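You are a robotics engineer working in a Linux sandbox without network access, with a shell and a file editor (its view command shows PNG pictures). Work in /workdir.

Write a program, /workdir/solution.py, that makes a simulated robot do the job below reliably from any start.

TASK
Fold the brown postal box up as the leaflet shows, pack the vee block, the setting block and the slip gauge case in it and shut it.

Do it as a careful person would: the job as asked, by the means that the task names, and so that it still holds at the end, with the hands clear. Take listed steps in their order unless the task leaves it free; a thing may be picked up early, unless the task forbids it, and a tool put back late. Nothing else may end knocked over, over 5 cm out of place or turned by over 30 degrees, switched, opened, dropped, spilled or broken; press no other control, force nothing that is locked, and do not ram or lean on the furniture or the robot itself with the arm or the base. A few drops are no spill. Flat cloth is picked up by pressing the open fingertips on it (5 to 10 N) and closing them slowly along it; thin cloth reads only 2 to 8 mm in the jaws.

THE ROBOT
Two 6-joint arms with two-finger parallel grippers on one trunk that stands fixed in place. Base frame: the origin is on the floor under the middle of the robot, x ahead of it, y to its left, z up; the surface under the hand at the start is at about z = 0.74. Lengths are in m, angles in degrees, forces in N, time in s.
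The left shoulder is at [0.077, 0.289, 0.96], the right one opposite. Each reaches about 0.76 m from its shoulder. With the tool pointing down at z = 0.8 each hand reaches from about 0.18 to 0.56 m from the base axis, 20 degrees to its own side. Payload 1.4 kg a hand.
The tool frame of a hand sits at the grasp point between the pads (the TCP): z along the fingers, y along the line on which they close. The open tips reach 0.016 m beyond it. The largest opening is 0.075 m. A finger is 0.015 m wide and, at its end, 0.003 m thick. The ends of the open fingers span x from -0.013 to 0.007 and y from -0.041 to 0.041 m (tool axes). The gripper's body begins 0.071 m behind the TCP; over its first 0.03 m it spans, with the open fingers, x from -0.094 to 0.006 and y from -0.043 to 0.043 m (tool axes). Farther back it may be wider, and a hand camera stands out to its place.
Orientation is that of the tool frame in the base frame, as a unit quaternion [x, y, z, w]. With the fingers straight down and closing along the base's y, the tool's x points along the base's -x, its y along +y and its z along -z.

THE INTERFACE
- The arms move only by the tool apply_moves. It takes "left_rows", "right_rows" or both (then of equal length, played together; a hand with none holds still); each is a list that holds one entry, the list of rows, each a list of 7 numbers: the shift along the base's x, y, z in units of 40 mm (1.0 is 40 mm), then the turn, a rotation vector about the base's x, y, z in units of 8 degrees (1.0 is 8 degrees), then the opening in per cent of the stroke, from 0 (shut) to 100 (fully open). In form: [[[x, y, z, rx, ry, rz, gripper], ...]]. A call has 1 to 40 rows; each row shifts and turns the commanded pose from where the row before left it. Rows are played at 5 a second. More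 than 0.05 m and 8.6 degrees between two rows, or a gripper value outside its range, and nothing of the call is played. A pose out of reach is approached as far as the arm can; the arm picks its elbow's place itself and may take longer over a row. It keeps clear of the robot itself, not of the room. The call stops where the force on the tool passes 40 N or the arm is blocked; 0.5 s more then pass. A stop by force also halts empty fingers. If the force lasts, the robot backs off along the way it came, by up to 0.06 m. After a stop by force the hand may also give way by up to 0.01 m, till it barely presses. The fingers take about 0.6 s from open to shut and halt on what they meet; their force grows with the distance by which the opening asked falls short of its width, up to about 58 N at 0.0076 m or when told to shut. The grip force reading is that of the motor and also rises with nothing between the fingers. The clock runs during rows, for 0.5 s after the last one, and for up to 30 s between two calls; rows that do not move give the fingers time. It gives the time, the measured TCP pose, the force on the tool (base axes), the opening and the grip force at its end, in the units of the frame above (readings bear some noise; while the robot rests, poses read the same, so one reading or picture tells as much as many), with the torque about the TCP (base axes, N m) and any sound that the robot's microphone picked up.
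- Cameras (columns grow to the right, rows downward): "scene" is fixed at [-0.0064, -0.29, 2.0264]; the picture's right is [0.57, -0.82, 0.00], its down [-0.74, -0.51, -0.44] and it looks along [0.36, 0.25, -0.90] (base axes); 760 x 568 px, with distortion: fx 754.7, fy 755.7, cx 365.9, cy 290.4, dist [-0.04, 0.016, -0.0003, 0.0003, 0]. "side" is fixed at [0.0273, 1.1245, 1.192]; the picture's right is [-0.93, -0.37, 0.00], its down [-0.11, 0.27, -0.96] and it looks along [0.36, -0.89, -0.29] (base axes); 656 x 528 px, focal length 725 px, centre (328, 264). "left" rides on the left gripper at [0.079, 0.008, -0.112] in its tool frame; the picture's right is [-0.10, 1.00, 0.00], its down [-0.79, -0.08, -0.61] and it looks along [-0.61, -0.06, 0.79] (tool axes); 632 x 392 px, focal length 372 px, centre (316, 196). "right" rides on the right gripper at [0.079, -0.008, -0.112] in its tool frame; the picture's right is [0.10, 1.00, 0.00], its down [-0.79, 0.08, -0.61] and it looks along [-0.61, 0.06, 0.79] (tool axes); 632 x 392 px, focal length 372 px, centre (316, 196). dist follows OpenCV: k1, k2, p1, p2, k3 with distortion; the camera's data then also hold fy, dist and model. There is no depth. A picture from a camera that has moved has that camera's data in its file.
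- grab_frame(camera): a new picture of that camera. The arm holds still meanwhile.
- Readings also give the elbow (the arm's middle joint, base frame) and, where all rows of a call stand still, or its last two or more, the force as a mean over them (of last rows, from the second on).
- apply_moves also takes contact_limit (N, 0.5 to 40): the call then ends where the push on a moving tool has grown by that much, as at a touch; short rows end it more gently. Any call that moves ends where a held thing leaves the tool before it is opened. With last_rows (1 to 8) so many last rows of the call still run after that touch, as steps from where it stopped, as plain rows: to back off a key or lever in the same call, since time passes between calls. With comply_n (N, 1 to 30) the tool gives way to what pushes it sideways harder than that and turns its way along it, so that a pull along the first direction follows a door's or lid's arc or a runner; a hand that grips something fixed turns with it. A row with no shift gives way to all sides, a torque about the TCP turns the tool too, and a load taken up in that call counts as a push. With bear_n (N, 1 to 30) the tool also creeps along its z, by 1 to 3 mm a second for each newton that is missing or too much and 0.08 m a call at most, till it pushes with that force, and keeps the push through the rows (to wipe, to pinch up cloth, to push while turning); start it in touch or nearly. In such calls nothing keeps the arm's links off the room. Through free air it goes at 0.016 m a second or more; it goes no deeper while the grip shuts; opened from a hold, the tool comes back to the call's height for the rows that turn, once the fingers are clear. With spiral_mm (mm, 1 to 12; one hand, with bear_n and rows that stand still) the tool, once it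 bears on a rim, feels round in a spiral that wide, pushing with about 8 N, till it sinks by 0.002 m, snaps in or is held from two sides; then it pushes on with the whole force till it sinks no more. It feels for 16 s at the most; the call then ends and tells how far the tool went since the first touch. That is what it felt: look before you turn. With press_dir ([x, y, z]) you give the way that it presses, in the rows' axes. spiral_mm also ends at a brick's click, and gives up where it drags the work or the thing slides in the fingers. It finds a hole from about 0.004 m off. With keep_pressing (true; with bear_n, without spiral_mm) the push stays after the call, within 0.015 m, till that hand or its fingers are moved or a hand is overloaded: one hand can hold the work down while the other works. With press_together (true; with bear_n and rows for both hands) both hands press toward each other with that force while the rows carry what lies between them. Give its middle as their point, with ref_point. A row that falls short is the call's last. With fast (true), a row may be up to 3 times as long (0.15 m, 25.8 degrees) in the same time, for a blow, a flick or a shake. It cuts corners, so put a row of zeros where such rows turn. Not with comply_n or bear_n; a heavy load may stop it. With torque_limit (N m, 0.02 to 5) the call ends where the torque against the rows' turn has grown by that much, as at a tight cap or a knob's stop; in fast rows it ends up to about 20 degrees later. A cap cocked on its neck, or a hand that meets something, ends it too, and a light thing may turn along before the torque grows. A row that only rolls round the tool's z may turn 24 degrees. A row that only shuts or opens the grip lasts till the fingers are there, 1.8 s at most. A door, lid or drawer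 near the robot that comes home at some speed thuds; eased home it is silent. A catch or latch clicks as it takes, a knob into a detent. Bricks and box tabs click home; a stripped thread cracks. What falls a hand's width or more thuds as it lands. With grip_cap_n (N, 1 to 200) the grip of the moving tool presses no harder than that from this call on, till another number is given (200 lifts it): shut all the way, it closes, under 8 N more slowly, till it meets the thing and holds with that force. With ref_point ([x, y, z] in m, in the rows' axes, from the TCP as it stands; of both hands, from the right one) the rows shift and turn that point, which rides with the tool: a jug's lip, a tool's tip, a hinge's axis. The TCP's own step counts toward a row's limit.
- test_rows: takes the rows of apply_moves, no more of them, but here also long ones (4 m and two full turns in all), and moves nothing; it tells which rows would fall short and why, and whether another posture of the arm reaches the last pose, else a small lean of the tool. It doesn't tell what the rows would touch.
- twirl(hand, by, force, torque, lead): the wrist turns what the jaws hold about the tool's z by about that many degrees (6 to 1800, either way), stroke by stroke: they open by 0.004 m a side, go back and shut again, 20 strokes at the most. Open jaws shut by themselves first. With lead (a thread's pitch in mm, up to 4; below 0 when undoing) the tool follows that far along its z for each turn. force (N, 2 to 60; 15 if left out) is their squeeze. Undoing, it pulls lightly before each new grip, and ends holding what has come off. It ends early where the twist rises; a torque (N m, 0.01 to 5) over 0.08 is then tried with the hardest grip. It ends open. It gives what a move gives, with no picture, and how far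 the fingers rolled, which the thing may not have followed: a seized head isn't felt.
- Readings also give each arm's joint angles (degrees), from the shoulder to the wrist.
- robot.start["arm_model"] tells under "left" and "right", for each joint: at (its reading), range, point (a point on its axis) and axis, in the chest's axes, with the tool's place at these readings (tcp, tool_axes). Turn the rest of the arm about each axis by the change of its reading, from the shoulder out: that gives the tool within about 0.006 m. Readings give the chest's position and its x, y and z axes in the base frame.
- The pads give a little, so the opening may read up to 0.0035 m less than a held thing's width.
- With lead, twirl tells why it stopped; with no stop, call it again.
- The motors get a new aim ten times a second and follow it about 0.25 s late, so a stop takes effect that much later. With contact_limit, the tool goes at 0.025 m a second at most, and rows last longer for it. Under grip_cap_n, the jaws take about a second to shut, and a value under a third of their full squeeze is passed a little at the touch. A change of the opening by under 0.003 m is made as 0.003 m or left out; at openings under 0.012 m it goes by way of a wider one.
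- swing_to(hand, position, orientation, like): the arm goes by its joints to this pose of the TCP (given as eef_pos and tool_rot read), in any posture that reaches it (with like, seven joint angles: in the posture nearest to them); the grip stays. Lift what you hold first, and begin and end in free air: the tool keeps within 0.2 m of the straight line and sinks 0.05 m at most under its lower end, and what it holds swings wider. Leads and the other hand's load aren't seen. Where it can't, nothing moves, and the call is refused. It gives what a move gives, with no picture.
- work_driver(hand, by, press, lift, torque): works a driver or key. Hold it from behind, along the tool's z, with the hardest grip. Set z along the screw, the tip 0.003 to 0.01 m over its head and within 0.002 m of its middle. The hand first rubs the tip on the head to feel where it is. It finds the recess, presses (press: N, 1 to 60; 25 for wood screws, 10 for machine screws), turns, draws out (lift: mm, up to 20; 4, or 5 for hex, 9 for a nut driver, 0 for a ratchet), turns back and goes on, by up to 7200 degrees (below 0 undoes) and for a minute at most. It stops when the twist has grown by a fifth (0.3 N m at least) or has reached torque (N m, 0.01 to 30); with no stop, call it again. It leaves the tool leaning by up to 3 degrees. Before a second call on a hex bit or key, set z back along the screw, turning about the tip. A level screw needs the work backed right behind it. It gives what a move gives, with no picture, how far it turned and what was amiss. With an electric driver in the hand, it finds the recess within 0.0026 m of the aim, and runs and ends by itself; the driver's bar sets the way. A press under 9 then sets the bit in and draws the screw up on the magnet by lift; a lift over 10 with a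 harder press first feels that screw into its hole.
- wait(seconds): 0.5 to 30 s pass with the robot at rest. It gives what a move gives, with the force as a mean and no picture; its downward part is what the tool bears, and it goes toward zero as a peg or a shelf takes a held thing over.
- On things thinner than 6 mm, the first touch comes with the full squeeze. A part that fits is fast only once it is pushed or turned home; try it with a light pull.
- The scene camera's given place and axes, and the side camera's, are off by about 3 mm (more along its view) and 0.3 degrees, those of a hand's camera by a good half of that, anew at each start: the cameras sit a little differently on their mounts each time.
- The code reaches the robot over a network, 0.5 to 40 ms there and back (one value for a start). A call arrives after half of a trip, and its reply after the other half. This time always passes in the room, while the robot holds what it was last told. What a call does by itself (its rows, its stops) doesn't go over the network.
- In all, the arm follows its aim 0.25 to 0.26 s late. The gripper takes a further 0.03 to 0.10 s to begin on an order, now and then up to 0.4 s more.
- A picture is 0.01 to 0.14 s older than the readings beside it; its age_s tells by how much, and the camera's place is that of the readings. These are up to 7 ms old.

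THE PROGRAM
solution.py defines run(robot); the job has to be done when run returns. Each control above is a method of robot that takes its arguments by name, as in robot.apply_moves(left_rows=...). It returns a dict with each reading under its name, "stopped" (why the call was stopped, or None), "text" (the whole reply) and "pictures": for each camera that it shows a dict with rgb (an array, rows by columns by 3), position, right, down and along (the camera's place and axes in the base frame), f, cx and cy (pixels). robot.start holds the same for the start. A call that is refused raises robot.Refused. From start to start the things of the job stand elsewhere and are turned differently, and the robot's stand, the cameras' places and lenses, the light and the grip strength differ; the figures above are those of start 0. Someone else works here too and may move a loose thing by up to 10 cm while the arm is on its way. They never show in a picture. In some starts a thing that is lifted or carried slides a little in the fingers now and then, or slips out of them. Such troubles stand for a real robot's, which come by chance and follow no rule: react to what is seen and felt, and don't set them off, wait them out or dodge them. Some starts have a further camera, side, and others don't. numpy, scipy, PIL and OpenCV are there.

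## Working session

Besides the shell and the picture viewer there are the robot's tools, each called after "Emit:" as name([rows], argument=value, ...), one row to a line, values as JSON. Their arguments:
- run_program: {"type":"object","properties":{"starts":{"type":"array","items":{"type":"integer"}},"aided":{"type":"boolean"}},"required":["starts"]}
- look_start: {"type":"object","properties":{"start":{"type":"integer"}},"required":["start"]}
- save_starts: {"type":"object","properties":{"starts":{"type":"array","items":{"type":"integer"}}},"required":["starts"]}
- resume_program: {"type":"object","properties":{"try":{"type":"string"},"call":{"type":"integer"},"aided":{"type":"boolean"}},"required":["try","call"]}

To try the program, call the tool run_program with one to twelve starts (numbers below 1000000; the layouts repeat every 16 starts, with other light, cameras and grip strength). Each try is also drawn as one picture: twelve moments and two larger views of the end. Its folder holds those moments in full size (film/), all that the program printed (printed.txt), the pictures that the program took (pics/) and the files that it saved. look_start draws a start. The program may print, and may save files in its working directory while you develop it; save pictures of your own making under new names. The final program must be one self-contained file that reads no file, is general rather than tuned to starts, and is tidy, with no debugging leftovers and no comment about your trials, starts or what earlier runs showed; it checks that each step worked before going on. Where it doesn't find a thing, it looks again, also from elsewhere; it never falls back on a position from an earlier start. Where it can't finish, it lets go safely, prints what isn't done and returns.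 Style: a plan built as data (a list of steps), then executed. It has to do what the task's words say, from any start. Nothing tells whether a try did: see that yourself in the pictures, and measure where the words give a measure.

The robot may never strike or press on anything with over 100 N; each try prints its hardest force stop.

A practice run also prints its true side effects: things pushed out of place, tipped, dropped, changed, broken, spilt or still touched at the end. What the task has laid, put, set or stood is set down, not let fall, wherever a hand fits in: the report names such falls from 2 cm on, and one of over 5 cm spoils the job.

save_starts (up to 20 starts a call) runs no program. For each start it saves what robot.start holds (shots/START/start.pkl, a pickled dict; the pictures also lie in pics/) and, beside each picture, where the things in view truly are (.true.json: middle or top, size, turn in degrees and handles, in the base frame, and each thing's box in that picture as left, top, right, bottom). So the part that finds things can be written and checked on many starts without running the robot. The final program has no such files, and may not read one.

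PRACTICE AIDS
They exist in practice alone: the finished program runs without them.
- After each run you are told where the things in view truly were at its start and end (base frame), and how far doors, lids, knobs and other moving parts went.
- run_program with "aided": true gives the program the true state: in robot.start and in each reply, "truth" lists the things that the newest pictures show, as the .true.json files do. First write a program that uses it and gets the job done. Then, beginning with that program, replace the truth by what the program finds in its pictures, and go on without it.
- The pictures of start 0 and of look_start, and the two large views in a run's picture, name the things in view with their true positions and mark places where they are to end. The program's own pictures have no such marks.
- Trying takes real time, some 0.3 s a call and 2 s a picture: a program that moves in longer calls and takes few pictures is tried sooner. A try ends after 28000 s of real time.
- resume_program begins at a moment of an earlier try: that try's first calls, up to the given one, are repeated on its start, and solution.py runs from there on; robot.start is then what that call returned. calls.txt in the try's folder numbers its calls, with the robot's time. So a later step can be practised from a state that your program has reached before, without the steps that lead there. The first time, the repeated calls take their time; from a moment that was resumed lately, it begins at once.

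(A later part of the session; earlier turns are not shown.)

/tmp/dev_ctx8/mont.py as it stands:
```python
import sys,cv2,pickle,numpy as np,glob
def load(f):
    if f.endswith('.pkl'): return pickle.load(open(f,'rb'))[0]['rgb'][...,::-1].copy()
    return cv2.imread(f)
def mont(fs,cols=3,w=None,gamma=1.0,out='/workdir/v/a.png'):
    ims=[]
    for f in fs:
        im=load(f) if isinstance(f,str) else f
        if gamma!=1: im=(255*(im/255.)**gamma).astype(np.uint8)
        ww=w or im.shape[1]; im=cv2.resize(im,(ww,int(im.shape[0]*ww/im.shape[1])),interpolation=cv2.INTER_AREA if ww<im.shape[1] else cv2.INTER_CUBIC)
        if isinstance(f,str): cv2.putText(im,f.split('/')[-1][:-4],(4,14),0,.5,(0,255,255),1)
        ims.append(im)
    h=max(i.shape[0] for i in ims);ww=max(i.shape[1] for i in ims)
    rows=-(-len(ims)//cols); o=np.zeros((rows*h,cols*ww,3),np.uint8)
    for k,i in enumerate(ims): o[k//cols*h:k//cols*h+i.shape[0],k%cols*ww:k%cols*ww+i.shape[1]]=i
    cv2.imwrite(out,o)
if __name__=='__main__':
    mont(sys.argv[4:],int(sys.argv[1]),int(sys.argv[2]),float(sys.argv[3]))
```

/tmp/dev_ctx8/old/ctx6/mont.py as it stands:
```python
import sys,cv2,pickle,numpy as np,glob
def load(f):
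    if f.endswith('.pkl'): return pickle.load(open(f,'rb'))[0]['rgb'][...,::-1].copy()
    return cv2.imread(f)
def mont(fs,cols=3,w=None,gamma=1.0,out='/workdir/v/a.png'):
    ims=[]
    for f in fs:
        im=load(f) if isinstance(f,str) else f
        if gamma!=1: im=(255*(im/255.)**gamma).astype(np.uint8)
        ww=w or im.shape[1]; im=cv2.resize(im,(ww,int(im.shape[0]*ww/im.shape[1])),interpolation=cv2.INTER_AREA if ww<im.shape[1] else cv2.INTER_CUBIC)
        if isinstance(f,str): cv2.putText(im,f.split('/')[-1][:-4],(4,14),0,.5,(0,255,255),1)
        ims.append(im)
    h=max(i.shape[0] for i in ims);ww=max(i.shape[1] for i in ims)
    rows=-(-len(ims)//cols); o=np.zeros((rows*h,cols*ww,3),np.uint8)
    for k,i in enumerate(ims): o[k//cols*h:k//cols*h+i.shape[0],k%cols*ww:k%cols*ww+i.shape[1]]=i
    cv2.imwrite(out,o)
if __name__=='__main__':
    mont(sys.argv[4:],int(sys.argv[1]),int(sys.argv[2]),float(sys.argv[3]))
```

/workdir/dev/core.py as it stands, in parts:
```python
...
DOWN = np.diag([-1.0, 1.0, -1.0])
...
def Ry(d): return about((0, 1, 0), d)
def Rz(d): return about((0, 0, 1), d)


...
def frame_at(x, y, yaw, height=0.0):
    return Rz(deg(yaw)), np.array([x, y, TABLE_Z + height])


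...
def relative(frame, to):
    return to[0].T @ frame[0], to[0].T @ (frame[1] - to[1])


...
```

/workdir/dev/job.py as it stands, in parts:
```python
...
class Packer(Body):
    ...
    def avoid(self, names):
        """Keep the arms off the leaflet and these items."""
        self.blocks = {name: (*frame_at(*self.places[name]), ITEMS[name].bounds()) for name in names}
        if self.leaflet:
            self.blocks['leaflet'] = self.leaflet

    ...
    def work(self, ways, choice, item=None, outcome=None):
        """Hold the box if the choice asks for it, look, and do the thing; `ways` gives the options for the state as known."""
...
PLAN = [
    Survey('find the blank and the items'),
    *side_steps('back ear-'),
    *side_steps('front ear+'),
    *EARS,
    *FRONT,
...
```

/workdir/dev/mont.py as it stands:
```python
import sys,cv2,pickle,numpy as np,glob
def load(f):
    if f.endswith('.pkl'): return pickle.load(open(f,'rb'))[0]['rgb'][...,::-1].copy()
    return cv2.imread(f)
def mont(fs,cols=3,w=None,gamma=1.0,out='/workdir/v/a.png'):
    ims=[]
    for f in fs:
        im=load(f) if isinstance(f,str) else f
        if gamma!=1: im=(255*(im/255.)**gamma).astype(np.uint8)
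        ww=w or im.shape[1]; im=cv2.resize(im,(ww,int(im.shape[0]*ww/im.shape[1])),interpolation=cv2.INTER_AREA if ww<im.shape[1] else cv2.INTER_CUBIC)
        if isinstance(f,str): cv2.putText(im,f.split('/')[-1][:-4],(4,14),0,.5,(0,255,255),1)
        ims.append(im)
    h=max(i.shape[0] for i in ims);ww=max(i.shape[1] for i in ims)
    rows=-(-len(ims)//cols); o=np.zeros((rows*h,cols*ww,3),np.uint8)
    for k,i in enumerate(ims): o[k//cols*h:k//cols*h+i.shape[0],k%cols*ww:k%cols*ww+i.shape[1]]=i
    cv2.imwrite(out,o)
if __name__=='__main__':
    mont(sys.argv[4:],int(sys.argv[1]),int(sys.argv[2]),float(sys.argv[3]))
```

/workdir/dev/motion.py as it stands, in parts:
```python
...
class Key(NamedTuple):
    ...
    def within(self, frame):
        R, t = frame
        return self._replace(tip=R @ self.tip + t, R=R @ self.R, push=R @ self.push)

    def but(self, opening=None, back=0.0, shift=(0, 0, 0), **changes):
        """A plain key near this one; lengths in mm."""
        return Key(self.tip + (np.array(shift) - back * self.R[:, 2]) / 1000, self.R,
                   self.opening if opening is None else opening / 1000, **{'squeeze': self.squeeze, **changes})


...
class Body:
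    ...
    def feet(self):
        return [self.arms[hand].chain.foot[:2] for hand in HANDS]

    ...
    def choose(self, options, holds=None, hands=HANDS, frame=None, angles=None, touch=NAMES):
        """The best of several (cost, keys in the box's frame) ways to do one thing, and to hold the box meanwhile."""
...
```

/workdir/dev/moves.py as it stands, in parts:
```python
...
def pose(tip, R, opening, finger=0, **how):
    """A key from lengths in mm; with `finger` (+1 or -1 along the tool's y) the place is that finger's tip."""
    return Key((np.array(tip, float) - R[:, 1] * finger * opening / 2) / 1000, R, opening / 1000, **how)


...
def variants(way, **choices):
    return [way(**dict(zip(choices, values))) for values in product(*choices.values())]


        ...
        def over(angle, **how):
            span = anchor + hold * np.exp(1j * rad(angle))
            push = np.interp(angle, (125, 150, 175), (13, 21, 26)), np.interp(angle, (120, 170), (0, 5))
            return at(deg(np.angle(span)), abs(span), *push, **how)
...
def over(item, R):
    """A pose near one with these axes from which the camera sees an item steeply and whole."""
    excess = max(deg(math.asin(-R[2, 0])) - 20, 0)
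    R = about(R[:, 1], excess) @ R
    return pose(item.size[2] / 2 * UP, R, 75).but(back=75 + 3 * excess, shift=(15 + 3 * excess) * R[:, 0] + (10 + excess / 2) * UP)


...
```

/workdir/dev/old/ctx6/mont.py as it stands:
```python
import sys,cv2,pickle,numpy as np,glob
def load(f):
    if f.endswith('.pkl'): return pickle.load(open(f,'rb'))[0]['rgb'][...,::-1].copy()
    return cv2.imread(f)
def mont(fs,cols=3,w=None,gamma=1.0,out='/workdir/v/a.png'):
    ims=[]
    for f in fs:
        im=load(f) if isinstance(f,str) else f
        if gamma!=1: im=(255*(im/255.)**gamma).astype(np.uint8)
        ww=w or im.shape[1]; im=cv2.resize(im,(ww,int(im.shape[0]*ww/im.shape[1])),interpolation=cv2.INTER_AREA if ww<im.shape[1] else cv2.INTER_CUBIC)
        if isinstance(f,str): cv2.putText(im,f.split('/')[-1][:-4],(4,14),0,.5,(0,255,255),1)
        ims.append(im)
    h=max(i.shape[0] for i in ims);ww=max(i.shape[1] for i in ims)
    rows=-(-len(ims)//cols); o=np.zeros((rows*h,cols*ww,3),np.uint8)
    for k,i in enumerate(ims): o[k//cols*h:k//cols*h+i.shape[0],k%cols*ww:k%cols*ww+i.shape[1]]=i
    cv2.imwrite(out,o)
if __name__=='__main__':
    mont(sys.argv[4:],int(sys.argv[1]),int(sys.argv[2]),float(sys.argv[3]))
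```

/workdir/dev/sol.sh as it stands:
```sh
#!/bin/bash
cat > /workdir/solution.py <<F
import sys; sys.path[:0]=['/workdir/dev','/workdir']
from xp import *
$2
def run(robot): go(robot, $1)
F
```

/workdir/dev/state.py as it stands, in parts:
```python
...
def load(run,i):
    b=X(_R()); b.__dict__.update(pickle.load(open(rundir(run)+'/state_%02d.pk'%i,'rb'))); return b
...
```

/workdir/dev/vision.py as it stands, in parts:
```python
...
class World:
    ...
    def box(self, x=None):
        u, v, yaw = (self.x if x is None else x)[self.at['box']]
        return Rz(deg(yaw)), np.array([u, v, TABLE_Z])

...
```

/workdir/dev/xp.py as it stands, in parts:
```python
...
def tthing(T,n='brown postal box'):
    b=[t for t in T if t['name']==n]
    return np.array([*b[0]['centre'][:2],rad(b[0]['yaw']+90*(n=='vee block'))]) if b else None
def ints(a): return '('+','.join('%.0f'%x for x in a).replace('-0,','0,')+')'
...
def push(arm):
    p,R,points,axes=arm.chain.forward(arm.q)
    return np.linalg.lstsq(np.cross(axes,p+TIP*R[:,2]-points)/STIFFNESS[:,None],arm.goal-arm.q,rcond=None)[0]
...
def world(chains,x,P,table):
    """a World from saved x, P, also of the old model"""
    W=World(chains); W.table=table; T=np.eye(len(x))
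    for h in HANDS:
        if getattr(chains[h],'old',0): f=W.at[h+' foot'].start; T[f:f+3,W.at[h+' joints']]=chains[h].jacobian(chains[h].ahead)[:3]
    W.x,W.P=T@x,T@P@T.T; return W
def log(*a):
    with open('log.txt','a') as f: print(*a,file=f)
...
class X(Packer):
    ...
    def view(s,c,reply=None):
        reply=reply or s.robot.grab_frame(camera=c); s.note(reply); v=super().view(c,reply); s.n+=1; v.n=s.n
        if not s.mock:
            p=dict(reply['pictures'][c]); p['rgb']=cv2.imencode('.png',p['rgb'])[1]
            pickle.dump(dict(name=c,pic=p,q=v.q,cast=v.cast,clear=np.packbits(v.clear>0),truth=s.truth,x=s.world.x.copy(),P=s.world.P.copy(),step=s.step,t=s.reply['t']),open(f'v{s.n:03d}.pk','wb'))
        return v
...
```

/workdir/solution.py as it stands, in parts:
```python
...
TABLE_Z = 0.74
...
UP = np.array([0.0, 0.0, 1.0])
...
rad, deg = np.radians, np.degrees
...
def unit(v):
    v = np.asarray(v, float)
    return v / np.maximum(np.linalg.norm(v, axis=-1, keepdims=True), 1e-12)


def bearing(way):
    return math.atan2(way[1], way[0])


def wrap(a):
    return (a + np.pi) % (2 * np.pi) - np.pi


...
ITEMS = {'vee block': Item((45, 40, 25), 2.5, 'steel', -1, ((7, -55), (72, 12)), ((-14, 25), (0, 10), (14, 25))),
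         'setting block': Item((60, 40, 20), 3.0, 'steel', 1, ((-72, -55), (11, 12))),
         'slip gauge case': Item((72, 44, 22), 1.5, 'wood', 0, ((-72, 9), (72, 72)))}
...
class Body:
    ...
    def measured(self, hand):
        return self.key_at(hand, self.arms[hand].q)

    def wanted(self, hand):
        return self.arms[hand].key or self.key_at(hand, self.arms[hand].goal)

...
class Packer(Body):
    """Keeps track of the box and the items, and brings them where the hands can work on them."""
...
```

```bash
cd /workdir && for d in $(ls -d runs/1[2-6][0-9]_*); do [ -f $d/log.txt ] && grep -A3 -E "shifts.by_(touch|push)" $d/log.txt | grep -E "shifts.by_(touch|push)|-> |STOP" | cut -c1-120 | sed "s|^|${d#runs/}|" ; done | awk '{printf "%s\n",$0}' | sed 's/room [0-9]* merit [0-9]* //; s/shifts.//' | tail -70; sed -n 120,150p dev/xp.py
```

```text
143_start26  by_push right vee block (joints) #71 (462,75,-14)
143_start26     (0,35) (664,-27,138) -> (633,-5,134)
143_start26  by_push right vee block (box) #105 (462,75,-14)
143_start26     (180,35) (635,-1,134) -> (655,-27,129)
148_start26  by_push left vee block (joints) #93 (461,67,-13)
148_start26     (210,110) (733,27,53) -> (721,-64,257)
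148_start26  by_push right vee block (joints) #71 (461,67,-13)
148_start26     (210,35) (724,-62,78) -> (732,-101,258)
148_start26  by_push right vee block (joints) #115 (461,67,-13)
148_start26     (30,35) (736,-97,79) -> (733,-82,268)
148_start26  by_push right vee block (joints) #115 (461,67,-13)
148_start26     (15,35) (738,-78,89) -> (730,-62,-81)
148_start26  by_push right vee block (joints) #115 (461,67,-13)
148_start26     (15,35) (733,-58,99) -> (725,-44,-74)
148_start26  by_push left vee block (joints) #17 (461,67,-13)
148_start26     (165,35) (738,-37,106) -> (719,-63,-84)
148_start26  by_push right vee block (joints) #109 (461,67,-13)
148_start26     (15,110) (721,-57,96) -> (686,14,-47)
148_start26  by_push left vee block (joints) #35 (461,67,-13)
148_start26     (90,35) (686,11,132) -> (658,-13,-49)
148_start26  by_push right setting block (slip gauge case) #83 (355,204,-61)
148_start26     (300,110) (412,30,26) -> (488,-18,45)
148_start31  by_push right setting block (joints) #91 (462,70,-13)
148_start31     (90,110) (707,-280,61) -> (624,-225,30)
159_start18  by_touch right slip gauge case (joints) #55 (408,68,24)
159_start18      (724,0,97) -> (601,-13,97)
159_start18  by_touch right slip gauge case (joints) #5 (440,68,-13)
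159_start18      (603,-12,97) -> (590,-133,95)
159_start20  by_touch right slip gauge case (joints) #15 (413,108,25)
159_start20      (716,-21,66) -> (631,59,69)
159_start20  by_touch right slip gauge case (joints) #71 (413,108,25)
159_start20      (631,61,69) -> (599,99,72)
159_start20  by_touch left slip gauge case (joints) #47 (413,108,25)
159_start20      (600,103,73) -> (638,25,71)
159_start20  by_push right slip gauge case (vee block) #71 (413,108,25)
159_start20     (45,70) (638,27,70) -> (620,50,75)
159_start20  by_push right slip gauge case (setting block) #111 (413,108,25)
159_start20     (30,70) (620,53,74) -> (623,115,80)
159_start20  by_touch left slip gauge case (joints) #29 (413,108,25)
159_start20      (627,120,81) -> (622,40,79)
159_start20  by_touch right slip gauge case (box) #51 (412,108,25)
159_start20      (623,42,78) -> (589,123,81)
159_start20  by_touch left slip gauge case (box) #67 (413,108,25)
159_start20      (591,127,81) -> (623,48,80)
159_start20  by_push right slip gauge case (setting block) #71 (413,108,25)
159_start20     (30,70) (623,51,79) -> (596,114,86)
159_start20  by_push left slip gauge case (box) #67 (413,108,25)
159_start20     (210,70) (598,119,86) -> (626,53,86)
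159_start20  by_touch right slip gauge case (joints) #9 (404,132,3)
159_start20      (626,56,85) -> (566,-47,84)
160_start21  by_touch right slip gauge case (joints) #31 (413,66,25)
160_start21      (689,28,-40) -> (582,-33,-40)
160_start26  by_touch right vee block (joints) #93 (383,68,24)
160_start26      (725,36,50) -> (621,-44,229)
160_start34  by_touch right slip gauge case (joints) #55 (412,72,24)
160_start34      (723,-1,-83) -> (601,-15,97)
160_start34  by_touch right slip gauge case (joints) #5 (400,132,16)
160_start34      (602,-17,97) -> (492,-71,96)
163_start52  by_touch right slip gauge case #15 (414,107,25)
163_start52      (717,-22,65) -> (700,-5,62)
163_start52  by_touch right slip gauge case #35 (414,107,25)
163_start52    STOP r rows 37  (207,-222,32) -> (174,-164,2) cmd (115,-141,-73) F0 (4,-1,1) F (-1,0,1) q (28,67,74,-13,95,93) g0
163_start52  by_touch right slip gauge case #55 (414,106,25)
163_start52      (684,15,59) -> (664,28,56)
163_start52  by_push right slip gauge case #113 (414,107,25)
163_start52     (75,70) (665,35,56) -> (620,84,57)
163_start52  by_touch right slip gauge case #31 (413,129,24)
163_start52      (624,85,56) -> (551,-6,56)
163_start63  by_touch right setting block #65 (464,68,-13)
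163_start63      (707,-281,61) -> (607,-236,52)
        S=pickle.load(open('/workdir/shots/15/start.pkl','rb'))
        for k in ('arm_model','chest position'): robot.start.setdefault(k,S[k])
        waited='left_joint angles' not in robot.start
        if waited: robot.start.update(robot.wait(seconds=.5))
    b=X(Counted(robot))
    if resume:
        b.__dict__.update(pickle.load(open('/workdir/runs/%s/state_%02d.pk'%resume,'rb'))); b.__dict__.pop('packed',0); b.world=world(b.world.chains,b.world.x,b.world.P,getattr(b.world,'table',getattr(b,'table',0))); b.t0=time.time(); [setattr(c,'old',0) for c in b.world.chains.values()]; [setattr(a,'unsure',True) for a in b.arms.values()]; b.robot.count=b.calls+waited; b.index=[s.what for s in PLAN].index(b.step); b.step=''
    b.aided,b.detail,b.mock=aided,detail,type(robot).__name__=='Mock'
    left=execute(b,plan[b.index:last+1])
    log('LEFT',[s.what for s in left[:1]],'t=%.0f real=%.0f'%(b.reply['t'],time.time()-b.t0)); print('left:',[s.what for s in left[:1]])
    return b
```

```bash
cd /workdir && python3 - <<'E'
import json,glob,math
for s in range(16):
    T={}
    for f in glob.glob(f'shots/{s}/**/*.true.json',recursive=True):
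        d=json.load(open(f))
        for t in (d if isinstance(d,list) else d.get('things',d.get('truth',[]))): T[t['name']]=t
    o=[]
    for n in ('vee block','setting block','slip gauge case'):
        if n in T:
            c=T[n]['centre']; o.append('%s (%.0f,%.0f) R%.0f L%.0f'%(n[:3],c[0]*1000,c[1]*1000,1000*math.dist(c[:2],(.06,-.3)),1000*math.dist(c[:2],(.06,.3))))
    print(s,*o,sep=' | ')
E
```

```text
0 | vee (513,-140) R480 L632 | set (630,-214) R576 L768 | sli (442,-224) R389 L648
1 | vee (474,8) R516 L507 | set (447,-170) R408 L609 | sli (571,-44) R572 L616
2 | vee (641,-194) R591 L763 | set (576,-113) R549 L661 | sli (718,-2) R722 L724
3 | vee (354,-113) R348 L507 | set (438,-135) R412 L576 | sli (566,-158) R526 L682
4 | vee (652,-135) R615 L735 | set (594,-62) R585 L645 | sli (717,-23) R713 L732
5 | vee (552,74) R618 L541 | set (387,-158) R357 L563 | sli (680,29) R702 L677
6 | vee (534,17) R570 L552 | set (544,-197) R495 L694 | sli (636,139) R724 L598
7 | vee (565,-147) R528 L674 | set (505,-90) R492 L592 | sli (554,16) R586 L570
8 | vee (441,-69) R446 L530 | set (628,3) R644 L641 | sli (620,161) R725 L577
9 | vee (491,-73) R487 L570 | set (622,-153) R581 L722 | sli (582,-21) R592 L613
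10 | vee (722,26) R738 L716 | set (466,-90) R457 L563 | sli (558,12) R588 L575
11 | vee (449,-68) R453 L535 | set (509,-147) R474 L634 | sli (603,-93) R581 L670
12 | vee (475,-219) R423 L665 | set (633,-103) R606 L701 | sli (507,-126) R480 L617
13 | vee (435,-87) R431 L539 | set (521,-191) R474 L673 | sli (309,-175) R279 L536
14 | vee (650,-35) R647 L678 | set (526,-17) R545 L564 | sli (524,-200) R475 L682
15 | vee (608,-138) R571 L702 | set (703,-279) R643 L865 | sli (664,-53) R653 L700
```

```bash
cd /workdir && grep -n -E "^2[0-3] " runs/163_start52/log.txt | head; grep -n "by_touch" -B2 -A3 runs/163_start52/log.txt | head -14 | cut -c1-150; sed -n 260,300p dev/motion.py; grep -n "FINGER_BALLS" -A3 dev/model.py | head -20
```

```text
65:22 bring the slip gauge case within reach  t=663.1 call=266 real=2098
70:22 bring the slip gauge case within reach  t=718.0 call=279 real=2153
76:22 bring the slip gauge case within reach  t=747.5 call=295 real=2191
80:22 bring the slip gauge case within reach  t=770.8 call=307 real=2230
84:23 bend the back up  t=795.4 call=320 real=2273
64-    => i90 box(0,0,-0) tp=90 in=89 peak 11
65-22 bring the slip gauge case within reach  t=663.1 call=266 real=2098
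66:  shifts.by_touch right slip gauge case room 12 merit 106 #15 (414,107,25)
67-    sight v94 corr (0,-4,-1)
68-      (717,-22,65) -> (700,-5,62)
69-    => i96 box(0,0,-0) peak 11
70-22 bring the slip gauge case within reach  t=718.0 call=279 real=2153
71:  shifts.by_touch right slip gauge case room 18 merit 107 #35 (414,107,25)
72-    sight v101 corr (1,-4,-1)
73-    STOP r rows 37  (207,-222,32) -> (174,-164,2) cmd (115,-141,-73) F0 (4,-1,1) F (-1,0,1) q (28,67,74,-13,95,93) g0
74-bring the slip gauge case within reach: stopped in row 16 (right hand): limit at 40 N
75-    => i102 box(0,-1,-0) peak 9
76-22 bring the slip gauge case within reach  t=747.5 call=295 real=2191
77:  shifts.by_touch right slip gauge case room 20 merit 110 #55 (414,106,25)

    def gripped(self, hand):
        if not 0.034 < self.arms[hand].opening < 0.049:
            raise Trouble('the item is not in the fingers')
        self.laden = self.laden or self.wanted(hand)

    def set_down(self, hand):
        self.gripped(hand)
        self.laden = None

    def perform(self, hand, keys):
        """Go through keys given in the box's frame, and at each note do what it names."""
        part, self.offset = [], np.zeros(3)
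        for key, after in zip(keys, [*keys[1:], None]):
            R, t = self.world.box()
            part.append(key.within((R, t + self.offset)))
            if key.note or after is None or after.squeeze != key.squeeze:
                self.follow(hand, part)
                part = []
            if key.note:
                getattr(self, key.note)(hand)

    def route(self, hand, key):
        """Joint angles at the corners of a free way to the key."""
        arm, partner = self.arms[hand], self.claim(other(hand))
        here, box = self.key_at(hand, arm.goal), (self.world.box(), fold(self.world.angles()))
        opening = max(arm.grip, key.opening)

        def room(q, opening=opening):
            return np.min(list(self.gaps(hand, q, opening, partner, box=box).values()), axis=0)

        side = 1 if hand == 'left' else -1
        vias = [k.but(back=back, shift=shift) for k in (here, key)
                for back, shift in ((40, (0, 0, 20)), (0, (0, 0, 70)), (0, (-30, 0, 150)), (0, (0, 90 * side, 60)))]
        q, margin = self.joints(hand, [key, *vias, LOOKOUTS[hand]])
        if margin[0] < -1:
            raise Trouble(f'out of reach of the {hand} hand')
        nodes = np.vstack([arm.goal, q[margin >= -1]])
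        chance = np.random.default_rng(0)
        pairs = chance.integers(len(nodes), size=(40, 2))
        nodes = np.vstack([nodes, np.clip(nodes[pairs].mean(1) + chance.normal(0, 0.3, (40, 6)),
```

```bash
cd /workdir && cat > dev/dragx.py <<'E'
from xp import *
import xp
SEG=[0]
def follow(s,hand,keys):
    name=[n for n in ITEMS if n in s.step]
    if not name or not any(k.push[2]<-4 for k in keys): return Packer.follow(s,hand,keys)
    name=name[0]; way=unit((keys[-1].tip-keys[0].tip)*[1,1,0]); F=np.array([way,np.cross(UP,way),UP]); s.view('scene'); c0=np.r_[tthing(s.truth,name)[:2],TABLE_Z]
    log('   drag lean %.0f'%deg(math.acos(-keys[0].R[2,2])),'way vs item %.0f'%deg(bearing(way)-tthing(s.truth,name)[2]),'way vs fingers %.0f'%deg(wrap(bearing(way)-bearing(keys[0].R[:,2]))))
    for k in keys:
        a=s.wanted(hand); n=max(1,round(np.linalg.norm((k.tip-a.tip)[:2])/SEG[0])) if SEG[0] else 1
        for i in range(1,n+1):
            Packer.follow(s,hand,[k if i==n else k._replace(tip=a.tip+(k.tip-a.tip)*i/n,pause=0)]); v=s.view(hand); c=np.r_[tthing(s.truth,name)[:2],TABLE_Z]
            log('     v%d want'%v.n,ints(F@(s.wanted(hand).tip-c0)*1000),'tip',ints(F@(s.measured(hand).tip-c0)*1000),'item',ints((F@(c-c0))[:2]*1000),'F',ints(F@push(s.arms[hand])))
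X.follow=follow
E
dev/sol.sh "resume=('163_start52',22),last=22,tries=1" "import dragx; dragx.SEG[0]=0.02"; cat solution.py
```

```text
import sys; sys.path[:0]=['/workdir/dev','/workdir']
from xp import *
import dragx; dragx.SEG[0]=0.02
def run(robot): go(robot, resume=('163_start52',22),last=22,tries=1)
```

Emit:
resume_program(try="163_start52", call=266, aided=true)

```text
start 52: the program ran to its end; ended at 698 s after 40 calls; force stops 0; side effects: none; picture: runs/168_start52/film.png
truly, at the start (base frame, m): brown postal box middle [0.377, 0.148, 0.741], turned -55.0 degrees; vee block middle [0.652, -0.135, 0.752], turned -51.0 degrees; brown postal box inside top [0.378, 0.149, 0.743], turned -55.0 degrees; setting block middle [0.594, -0.062, 0.75], turned -152.0 degrees; slip gauge case middle [0.717, -0.023, 0.751], turned 67.0 degrees; brown postal box left side middle [0.319, 0.23, 0.741], turned to 0.0 degrees (shut 90.0, open 0.0); brown postal box front wall middle [0.303, 0.096, 0.741], turned to -0.0 degrees (shut 90.0, open 0.0); brown postal box back wall middle [0.451, 0.2, 0.741], turned to -0.0 degrees (shut 90.0, open 0.0); brown postal box wall top middle [0.284, 0.083, 0.741], turned to 0.0 degrees (shut 90.0, open 0.0); brown postal box left front ear middle [0.244, 0.177, 0.741], turned to 0.0 degrees (shut 90.0, open 0.0); brown postal box left back ear middle [0.393, 0.282, 0.741], turned to 0.0 degrees (shut 90.0, open 0.0); brown postal box right side middle [0.435, 0.066, 0.741], turned to 0.0 degrees (shut 90.0, open 0.0); brown postal box inner wall middle [0.266, 0.07, 0.741], turned to 0.0 degrees (shut 90.0, open 0.0); brown postal box right front ear middle [0.36, 0.013, 0.741], turned to 0.0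 degrees (shut 90.0, open 0.0); brown postal box right back ear middle [0.508, 0.118, 0.741], turned to 0.0 degrees (shut 90.0, open 0.0); brown postal box lid middle [0.521, 0.25, 0.741], turned to 0.0 degrees (shut 90.0, open 0.0)
truly, at the end (base frame, m): brown postal box middle [0.413, 0.104, 0.742], turned 25.0 degrees; vee block middle [0.652, -0.135, 0.752], turned -51.0 degrees; brown postal box inside top [0.412, 0.105, 0.743], turned 25.0 degrees; setting block middle [0.584, -0.053, 0.75], turned -132.0 degrees; slip gauge case middle [0.706, -0.009, 0.751], turned 63.0 degrees; brown postal box lid flap middle [0.305, 0.337, 0.742], turned to 0.0 degrees (shut 90.0, open 0.0); brown postal box lid middle [0.339, 0.264, 0.742], turned to 0.1 degrees (shut 90.0, open 0.0); brown postal box right lid wing middle [0.421, 0.304, 0.742], turned to 0.0 degrees (shut 90.0, open 0.0); brown postal box left lid wing middle [0.255, 0.228, 0.742], turned to 0.0 degrees (shut 90.0, open 0.0); brown postal box back wall middle [0.375, 0.186, 0.742], turned to -0.0 degrees (shut 90.0, open 0.0); brown postal box right back ear middle [0.437, 0.193, 0.76], turned to 82.7 degrees (shut 90.0, open 0.0); brown postal box left back ear middle [0.329, 0.142, 0.76], turned to 84.7 degrees (shut 90.0, open 0.0); brown postal box right side middle [0.487, 0.138, 0.761], turned to 90.5 degrees (shut 90.0, open 0.0); brown postal box left side middle [0.339, 0.07, 0.761], turned to 90.5 degrees (shut 90.0, open 0.0); brown postal box left front ear middle [0.389, 0.017, 0.76], turned to 89.5 degrees (shut 90.0, open 0.0); brown postal box wall top middle [0.442, 0.041, 0.78], turned to 90.3 degrees (shut 90.0, open 0.0)
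truly, parts that move: brown postal box left side turns from 90 (shut) to 0 (open) degrees: 0 at the start, 0 to 149.3 on the way, 90.5 at the end; brown postal box front wall turns from 90 (shut) to 0 (open) degrees: -0 at the start, -0.1 to 90.7 on the way, 89.2 at the end; brown postal box back wall turns from 90 (shut) to 0 (open) degrees: -0 at the start, -0.2 to 9.4 on the way, -0 at the end; brown postal box wall top turns from 90 (shut) to 0 (open) degrees: 0 at the start, 0 to 97.9 on the way, 90.3 at the end; brown postal box left front ear turns from 90 (shut) to 0 (open) degrees: 0 at the start, -39.1 to 90 on the way, 89.5 at the end; brown postal box left back ear turns from 90 (shut) to 0 (open) degrees: 0 at the start, -41.1 to 84.8 on the way, 84.7 at the end; brown postal box right side turns from 90 (shut) to 0 (open) degrees: 0 at the start, 0 to 152.2 on the way, 90.5 at the end; brown postal box inner wall turns from 90 (shut) to 0 (open) degrees: 0 at the start, 0 to 110.4 on the way, 88.6 at the end
left: []
```

```bash
cd /workdir && cat runs/168_start52/log.txt | cut -c1-150; ls runs/168_start52/pics | head -30 | tr '\n' ' '
```

```text
22 bring the slip gauge case within reach  t=663.2 call=266 real=0
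  shifts.by_touch right slip gauge case room 12 merit 106 #15 (414,107,25)
    sight v94 corr (0,-4,-1)
   drag lean 55 way vs item 75 way vs fingers 134
     v96 want (3,5,23) tip (4,6,23) item (0,0) F (0,-1,-1)
     v97 want (3,5,25) tip (6,8,17) item (0,0) F (2,3,-6)
     v98 want (3,5,25) tip (14,4,16) item (0,0) F (5,4,-6)
     v99 want (22,5,25) tip (45,-1,19) item (18,-3) F (1,-1,-9)
     v100 want (41,5,25) tip (64,11,-1) item (18,-3) F (2,0,-7)
     v101 want (60,5,25) tip (74,15,-1) item (18,-3) F (3,1,-6)
     v102 want (79,5,25) tip (90,18,-1) item (18,-3) F (3,-2,-7)
     v103 want (97,5,25) tip (110,19,-1) item (18,-3) F (2,-3,-9)
     v104 want (116,5,25) tip (119,20,-0) item (18,-3) F (4,0,-6)
     v105 want (116,5,25) tip (115,21,0) item (18,-3) F (0,0,-6)
     v106 want (116,5,25) tip (111,13,17) item (18,-3) F (0,-1,0)
     v107 want (116,5,85) tip (108,6,89) item (18,-3) F (1,1,0)
      (718,-22,66) -> (706,-9,63)
    => i109 box(0,0,-0) peak 12
LEFT [] t=697 real=44
310_right.json 310_right.png 315_scene.json 315_scene.png 317_right.json 317_right.png 320_scene.json 320_scene.png 322_right.json 322_right.png 324_right.json 324_right.png 326_right.json 326_right.png 328_right.json 328_right.png 330_right.json 330_right.png 332_right.json 332_right.png 334_right.json 334_right.png 336_right.json 336_right.png 338_right.json 338_right.png 340_right.json 340_right.png 342_right.json 342_right.png 
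```

```bash
cd /workdir && python3 dev/mont.py 3 520 0.7 runs/168_start52/pics/{317,322,324,326,328,330}_right.png
```

```text
(no output)
```

View /workdir/v/a.png

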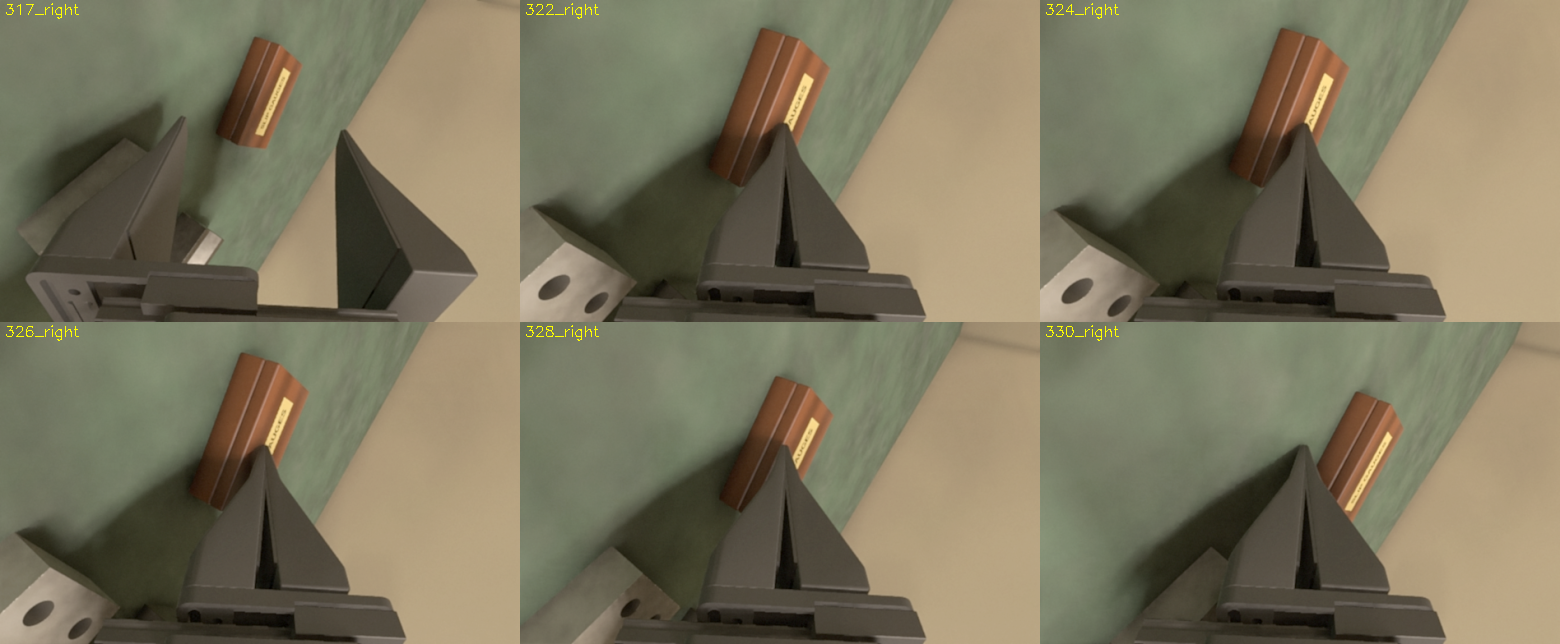

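```bash
cd /workdir && cat >> dev/dragx.py <<'E'
def draws2(shift,spot,force,mu,weight,headings,leans,rolls,pace=.6):
    pull=mu*(force+weight)*unit(shift)-force*UP
    def way(heading,lean,roll):
        on=pose(spot,Rz(heading)@Ry(-lean)@Rz(roll)@DOWN,0)
        return 0.1*lean,[on.but(shift=60*UP),on.but(shift=8*UP,note='settle'),on.but(shift=-2*UP,pace=0.3),on.but(push=-force*UP),
            *[on.but(push=pull)]*(mu>0),on.but(shift=shift,push=pull,pace=pace,pause=3),on.but(shift=shift),on.but(shift=shift+60*UP)]
    return variants(way,heading=headings,lean=leans,roll=rolls)
class Try(NamedTuple):
    what:str; name:str; shift:tuple; spot:float; force:float; mu:float; lean:float; roll:float=270; pace:float=.6
    leaves:dict={}; relies:tuple=(); tries:int=1; vital:bool=False
    def done(s,p): return False
    def do(s,p):
        it=ITEMS[s.name]; p.view('scene'); p.places[s.name][:3]=tthing(p.truth,s.name); p.avoid(set(p.places)-{s.name})
        def ways():
            st=(*p.places[s.name][:2],bearing(p.places[s.name][:2]-p.feet()[1])); st=relative(frame_at(*st),p.world.box())
            return [(c,[k.within(st) for k in (over(it,K[0].R),*K)]) for c,K in draws2(np.array([*s.shift,0.]),(s.spot,0,it.size[2]+3),s.force,s.mu,it.weight,range(-16,17,8),(s.lean,),(s.roll,),s.pace)]
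        p.work(ways,p.choose(ways(),touch=(),hands=['right']),s.name)
def tries(*L): return PLAN[:22]+[Try('%s slip gauge case %d'%(a,i),'slip gauge case',*a) for i,a in enumerate(L)]
E
dev/sol.sh "resume=('163_start52',22),plan=dragx.tries(((-14,14),5,14,.3,55),((-14,14),5,8,0,55),((-14,14),5,8,.44,55),((-14,14),5,8,.44,45),((-14,14),5,4,.3,55))" "import dragx"
```

```text
(no output)
```

Emit:
resume_program(try="163_start52", call=266, aided=true)

```text
start 52: the program ran to its end; ended at 730 s after 57 calls; force stops 20, the hardest at 94 N; side effects: green bench is still touched; picture: runs/169_start52/film.png
truly, at the start (base frame, m): brown postal box middle [0.377, 0.148, 0.741], turned -55.0 degrees; vee block middle [0.652, -0.135, 0.752], turned -51.0 degrees; brown postal box inside top [0.378, 0.149, 0.743], turned -55.0 degrees; setting block middle [0.594, -0.062, 0.75], turned -152.0 degrees; slip gauge case middle [0.717, -0.023, 0.751], turned 67.0 degrees; brown postal box left side middle [0.319, 0.23, 0.741], turned to 0.0 degrees (shut 90.0, open 0.0); brown postal box front wall middle [0.303, 0.096, 0.741], turned to -0.0 degrees (shut 90.0, open 0.0); brown postal box back wall middle [0.451, 0.2, 0.741], turned to -0.0 degrees (shut 90.0, open 0.0); brown postal box wall top middle [0.284, 0.083, 0.741], turned to 0.0 degrees (shut 90.0, open 0.0); brown postal box left front ear middle [0.244, 0.177, 0.741], turned to 0.0 degrees (shut 90.0, open 0.0); brown postal box left back ear middle [0.393, 0.282, 0.741], turned to 0.0 degrees (shut 90.0, open 0.0); brown postal box right side middle [0.435, 0.066, 0.741], turned to 0.0 degrees (shut 90.0, open 0.0); brown postal box inner wall middle [0.266, 0.07, 0.741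], turned to 0.0 degrees (shut 90.0, open 0.0); brown postal box right front ear middle [0.36, 0.013, 0.741], turned to 0.0 degrees (shut 90.0, open 0.0); brown postal box right back ear middle [0.508, 0.118, 0.741], turned to 0.0 degrees (shut 90.0, open 0.0); brown postal box lid middle [0.521, 0.25, 0.741], turned to 0.0 degrees (shut 90.0, open 0.0)
truly, at the end (base frame, m): brown postal box middle [0.413, 0.104, 0.742], turned 25.0 degrees; vee block middle [0.652, -0.135, 0.752], turned -51.0 degrees; brown postal box inside top [0.412, 0.105, 0.743], turned 25.0 degrees; setting block middle [0.596, -0.063, 0.75], turned -152.0 degrees; slip gauge case middle [0.715, -0.022, 0.751], turned 66.0 degrees; brown postal box right front ear middle [0.494, 0.066, 0.76], turned to 89.5 degrees (shut 90.0, open 0.0); brown postal box right side middle [0.487, 0.138, 0.761], turned to 90.5 degrees (shut 90.0, open 0.0); brown postal box lid flap middle [0.305, 0.337, 0.742], turned to 0.0 degrees (shut 90.0, open 0.0); brown postal box front wall middle [0.443, 0.038, 0.761], turned to 89.2 degrees (shut 90.0, open 0.0); brown postal box wall top middle [0.442, 0.041, 0.78], turned to 90.3 degrees (shut 90.0, open 0.0); brown postal box inner wall middle [0.44, 0.045, 0.761], turned to 88.6 degrees (shut 90.0, open 0.0); brown postal box lid middle [0.339, 0.264, 0.742], turned to 0.1 degrees (shut 90.0, open 0.0); brown postal box right lid wing middle [0.421, 0.304, 0.742], turned to 0.0 degrees (shut 90.0, open 0.0); brown postal box left lid wing middle [0.255, 0.228, 0.742], turned to 0.0 degrees (shut 90.0, open 0.0); brown postal box left front ear middle [0.389, 0.017, 0.76], turned to 89.5 degrees (shut 90.0, open 0.0); brown postal box right back ear middle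 [0.437, 0.193, 0.76], turned to 82.7 degrees (shut 90.0, open 0.0)
truly, parts that move: brown postal box left side turns from 90 (shut) to 0 (open) degrees: 0 at the start, 0 to 90.5 on the way, 90.5 at the end; brown postal box front wall turns from 90 (shut) to 0 (open) degrees: -0 at the start, -0 to 89.2 on the way, 89.2 at the end; brown postal box back wall turns from 90 (shut) to 0 (open) degrees: -0 at the start, -0 to -0 on the way, -0 at the end; brown postal box wall top turns from 90 (shut) to 0 (open) degrees: 0 at the start, 0 to 90.3 on the way, 90.3 at the end; brown postal box left front ear turns from 90 (shut) to 0 (open) degrees: 0 at the start, 0 to 89.5 on the way, 89.5 at the end; brown postal box left back ear turns from 90 (shut) to 0 (open) degrees: 0 at the start, 0 to 84.7 on the way, 84.7 at the end; brown postal box right side turns from 90 (shut) to 0 (open) degrees: 0 at the start, 0 to 90.5 on the way, 90.5 at the end; brown postal box inner wall turns from 90 (shut) to 0 (open) degrees: 0 at the start, 0 to 88.6 on the way, 88.6 at the end
left: []
```

```bash
cd /workdir && cat runs/169_start52/log.txt | cut -c1-120 | grep -v "=> i\|Try.do"
```

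```text
22 ((-14, 14), 5, 14, 0.3, 55) slip gauge case 0  t=663.2 call=266 real=0
   drag lean 55 way vs item 92 way vs fingers 151
     v96 want (-2,-5,23) tip (-2,-5,23) item (0,0) F (0,0,-0)
     v97 want (-2,-5,25) tip (3,-1,10) item (0,0) F (4,4,-11)
     v98 want (-2,-5,25) tip (8,-6,10) item (0,0) F (9,5,-10)
     v99 want (18,-5,25) tip (49,1,-6) item (3,0) F (-2,-8,-19)
     v100 want (18,-5,25) tip (42,0,4) item (3,0) F (-9,-13,-8)
    STOP r rows 5  (192,-216,4) -> (191,-213,3) cmd (212,-230,85) F0 (-5,6,-2) F (9,3,-4) q (28,70,65,-5,111,90) g0
((-14, 14), 5, 14, 0.3, 55) slip gauge case 0: stopped in row 5 (right hand): limit at 40 N
    STOP r rows 9  (191,-213,3) -> (196,-213,9) cmd (174,-205,38) F0 (9,3,-4) F (6,1,-3) q (28,70,67,-10,113,89) g14
    STOP r rows 15 fast (195,-214,9) -> (209,-213,30) cmd (130,-270,55) F0 (6,1,-3) F (7,2,-2) q (28,70,66,-13,113,88) g
    STOP r rows 16 fast (208,-213,29) -> (211,-213,36) cmd (149,-268,67) F0 (8,2,-4) F (9,2,-5) q (28,69,67,-16,113,87) 
22 ((-14, 14), 5, 8, 0, 55) slip gauge case 1  t=692.0 call=291 real=24
    STOP r rows 4 fast (211,-212,36) -> (210,-212,36) cmd (165,-210,64) F0 (9,2,-5) F (11,2,-4) q (28,69,69,-19,113,87) 
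((-14, 14), 5, 8, 0, 55) slip gauge case 1: stopped in row 3 (right hand): limit at 94 N
    STOP r rows 8  (210,-212,36) -> (210,-209,36) cmd (192,-204,66) F0 (11,2,-4) F (12,0,-5) q (29,69,69,-19,113,87) g74
    STOP r rows 16 fast (210,-211,36) -> (210,-212,36) cmd (153,-266,69) F0 (12,0,-5) F (12,1,-5) q (29,69,69,-19,113,86
    STOP r rows 16 fast (210,-212,36) -> (210,-212,36) cmd (153,-268,69) F0 (10,0,-4) F (12,1,-4) q (28,69,69,-20,113,86
22 ((-14, 14), 5, 8, 0.44, 55) slip gauge case 2  t=702.1 call=299 real=43
    STOP r rows 4 fast (210,-211,36) -> (210,-211,36) cmd (165,-210,64) F0 (12,1,-4) F (16,1,-6) q (28,69,69,-20,113,86)
((-14, 14), 5, 8, 0.44, 55) slip gauge case 2: stopped in row 3 (right hand): limit at 58 N
    STOP r rows 8  (210,-211,36) -> (210,-209,37) cmd (192,-203,66) F0 (16,1,-6) F (15,1,-4) q (29,69,69,-20,113,86) g74
    STOP r rows 16 fast (210,-210,36) -> (210,-212,36) cmd (153,-266,69) F0 (15,1,-4) F (12,0,-4) q (28,69,69,-20,113,86
    STOP r rows 16 fast (210,-212,36) -> (210,-213,36) cmd (153,-268,69) F0 (12,1,-4) F (14,3,-7) q (28,69,69,-19,112,86
22 ((-14, 14), 5, 8, 0.44, 45) slip gauge case 3  t=711.5 call=307 real=59
    STOP r rows 4 fast (210,-211,36) -> (210,-212,36) cmd (173,-213,74) F0 (14,3,-7) F (13,2,-6) q (28,69,69,-18,111,87)
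((-14, 14), 5, 8, 0.44, 45) slip gauge case 3: stopped in row 3 (right hand): limit at 48 N
    STOP r rows 8  (210,-212,36) -> (210,-210,37) cmd (192,-204,66) F0 (13,2,-6) F (14,1,-5) q (28,69,69,-19,112,86) g74
    STOP r rows 16 fast (210,-211,36) -> (210,-212,36) cmd (152,-266,69) F0 (14,1,-5) F (14,1,-5) q (28,69,69,-19,112,86
    STOP r rows 16 fast (210,-212,36) -> (210,-212,36) cmd (153,-267,69) F0 (13,0,-5) F (14,0,-5) q (28,69,69,-20,112,85
22 ((-14, 14), 5, 4, 0.3, 55) slip gauge case 4  t=720.9 call=315 real=78
    STOP r rows 4 fast (210,-211,36) -> (210,-211,36) cmd (165,-210,64) F0 (14,0,-5) F (17,2,-7) q (28,69,69,-20,112,86)
((-14, 14), 5, 4, 0.3, 55) slip gauge case 4: stopped in row 3 (right hand): limit at 67 N
    STOP r rows 8  (210,-211,36) -> (210,-208,36) cmd (192,-203,66) F0 (17,2,-7) F (14,1,-5) q (28,69,69,-20,112,85) g74
    STOP r rows 16 fast (210,-209,36) -> (210,-212,36) cmd (153,-266,69) F0 (14,1,-5) F (14,1,-4) q (28,69,69,-20,112,85
    STOP r rows 16 fast (210,-212,36) -> (210,-212,36) cmd (153,-267,69) F0 (11,1,-5) F (13,1,-6) q (28,69,69,-19,111,85
LEFT [] t=730 real=93
```

```bash
cd /workdir; cat dev/mock.py | head -40; cat dev/fuzz.py; cat dev/ed.py; nproc
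```

```text
"""kinematic dry run: python3 dev/mock.py START..."""
import sys,os; os.environ['OPENBLAS_NUM_THREADS']='1'; sys.path[:0]=['/workdir','/workdir/dev']
from util import start,truth
from core import *
import vision,motion,job,xp
cv2.setNumThreads(1)
motion.LAG=motion.LAG*1e-3
vision.World.fit=lambda *a:1
vision.World.fit_mount=lambda *a:None
for n in ('pinched','gripped','set_down','trim','feel','borne'): setattr(motion.Body,n,lambda s,h:None)
def survey(s):
    v=s.view('scene',s.robot.start); s.map_room([v]); s.world.reset(slice(0,3),xp.tthing(s.truth),[.001]*3)
    for hand in sorted(HANDS, key=lambda hand: -abs(s.measured(hand).tip[1])): s.park(hand)
    s.view=lambda *a:v; s.locate(*job.ITEMS); s.ready=True
xp.X.survey=survey
class Mock:
    class Refused(Exception): pass
    def __init__(s,n):
        s.start=start(n); s.T=list(truth(n).values()); s.start['truth']=s.T; s.state=dict(s.start); s.t=0;s.calls=0
        for k,nm in enumerate(job.ITEMS):
            if nm not in truth(n): s.T.append(dict(name=nm,centre=[.42,-.27,.75],yaw=10))
        s.ch={h:Chain(s.start['arm_model'][h],np.array(s.start['chest position'])) for h in HANDS}
        s.pose={h:s.ch[h].forward(s.ch[h].q0)[:2] for h in HANDS}
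    def rep(s):
        s.calls+=1
        for h in HANDS:
            q,_=s.ch[h].inverse(*s.pose[h]); j=np.zeros(7); j[s.ch[h].used]=deg(q)
            s.state[h+'_joint angles']=list(j); s.state[h+'_eef_pos']=list(s.pose[h][0])
        s.state['t']=s.t; s.state['text']='heard: click, click'
        return dict(s.state)
    def apply_moves(s,left_rows=None,right_rows=None,**k):
        for h,rows in (('left',left_rows),('right',right_rows)):
            for r in (rows[0] if rows else []):
                p,R=s.pose[h]; s.pose[h]=(p+np.array(r[:3])*.04,spin(rad(np.array(r[3:6])*8))@R); s.state[h+'_gripper_width']=r[6]*.00075
        s.t+=.5+.2*len((left_rows or right_rows)[0])
        return s.rep()
    def swing_to(s,**k): raise s.Refused()
    def wait(s,seconds): s.t+=seconds; return s.rep()
    def grab_frame(s,camera): return dict(pictures=s.start['pictures'],truth=s.T)
def one(n):
"""kinematic fuzz of the packing: python3 dev/fuzz.py SEED COUNT"""
from mock import *
import time
def fuzz(a):
    n,seed=a; rng=np.random.default_rng([n,seed]); d=f'/tmp/mock/f{n}_{seed}'; os.makedirs(d,exist_ok=True); os.chdir(d); open('log.txt','w')
    try:
        b=xp.go(Mock(n),last=0)
        A={'side-':90,'side+':90,'front ear-':90,'front ear+':90,'back ear-':88,'back ear+':88,'front':90,'top':90,'inner':90,'back':22,'lid':22,'flap':65,'wing-':93,'wing+':93}
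        P=np.array([[x,y,rad(18)] for x in np.arange(.38,.49,.02) for y in np.arange(-.02,.17,.02)]); b.world.x[:17]=b.state(P[0],**A)
        pl=b.places; b.places={k:np.r_[2,2,0,0] for k in pl}; pose=P[(b.strain(P)+np.abs((P[:,:2]-job.SPOT)/[.02,.04]).sum(1)).argmin()]; b.world.x[:3]=pose; b.places=pl
        done=[]
        for k in job.ITEMS:
            t=b.T[k]; c=np.array(t['centre'][:2])
            for j in range(500):
                p=c+rng.uniform(-1,1,2)*(.04+j*.0004)
                if b.distances([pose],p[None])[0]>.06 and inside(b.world.table,p)>.04 and all(math.dist(p,q)>.075 for q in done) and min(math.dist(p,f) for f in b.feet())<.73: break
            done.append(p); t['centre']=[*p,.75]; t['yaw']=rng.uniform(-90,90); b.places[k]=np.r_[xp.tthing(b.truth,k),0]
        xp.log('ITEMS',[xp.ints(p*1000) for p in done]); t0=time.time()
        left=job.execute(b,job.PLAN[25:28]); xp.log('LEFT',[s.what for s in left[:1]],round(time.time()-t0))
    except Exception:
        import traceback; xp.log(traceback.format_exc()[-900:])
    r=open('log.txt').read()
    print(n,seed,'box',r.count('move_box'),'carry',r.count('shifts.by_grip'),'push',r.count('by_push'),'leftpack',r.count('Pack.do.ways left'),[l for l in r.split('\n') if ': ' in l][:1],r.strip().split('\n')[-1],flush=True)
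if __name__=='__main__':
    from multiprocessing import get_context
    from model import inside
    with get_context('fork').Pool(2) as p: p.map(fuzz,[(n,int(sys.argv[1])) for n in (map(int,sys.argv[2:]) if sys.argv[2:] else range(16))],1)
def sub(f,a,b,n=1):
    f='/workdir/dev/%s.py'%f; s=open(f).read(); assert s.count(a)>=1,(f,a); open(f,'w').write(s.replace(a,b) if n==0 else s.replace(a,b,n))
def between(f,a,b,new):
    f='/workdir/dev/%s.py'%f; s=open(f).read(); i=s.index(a); j=s.index(b,i); open(f,'w').write(s[:i]+new+s[j:])
2
```

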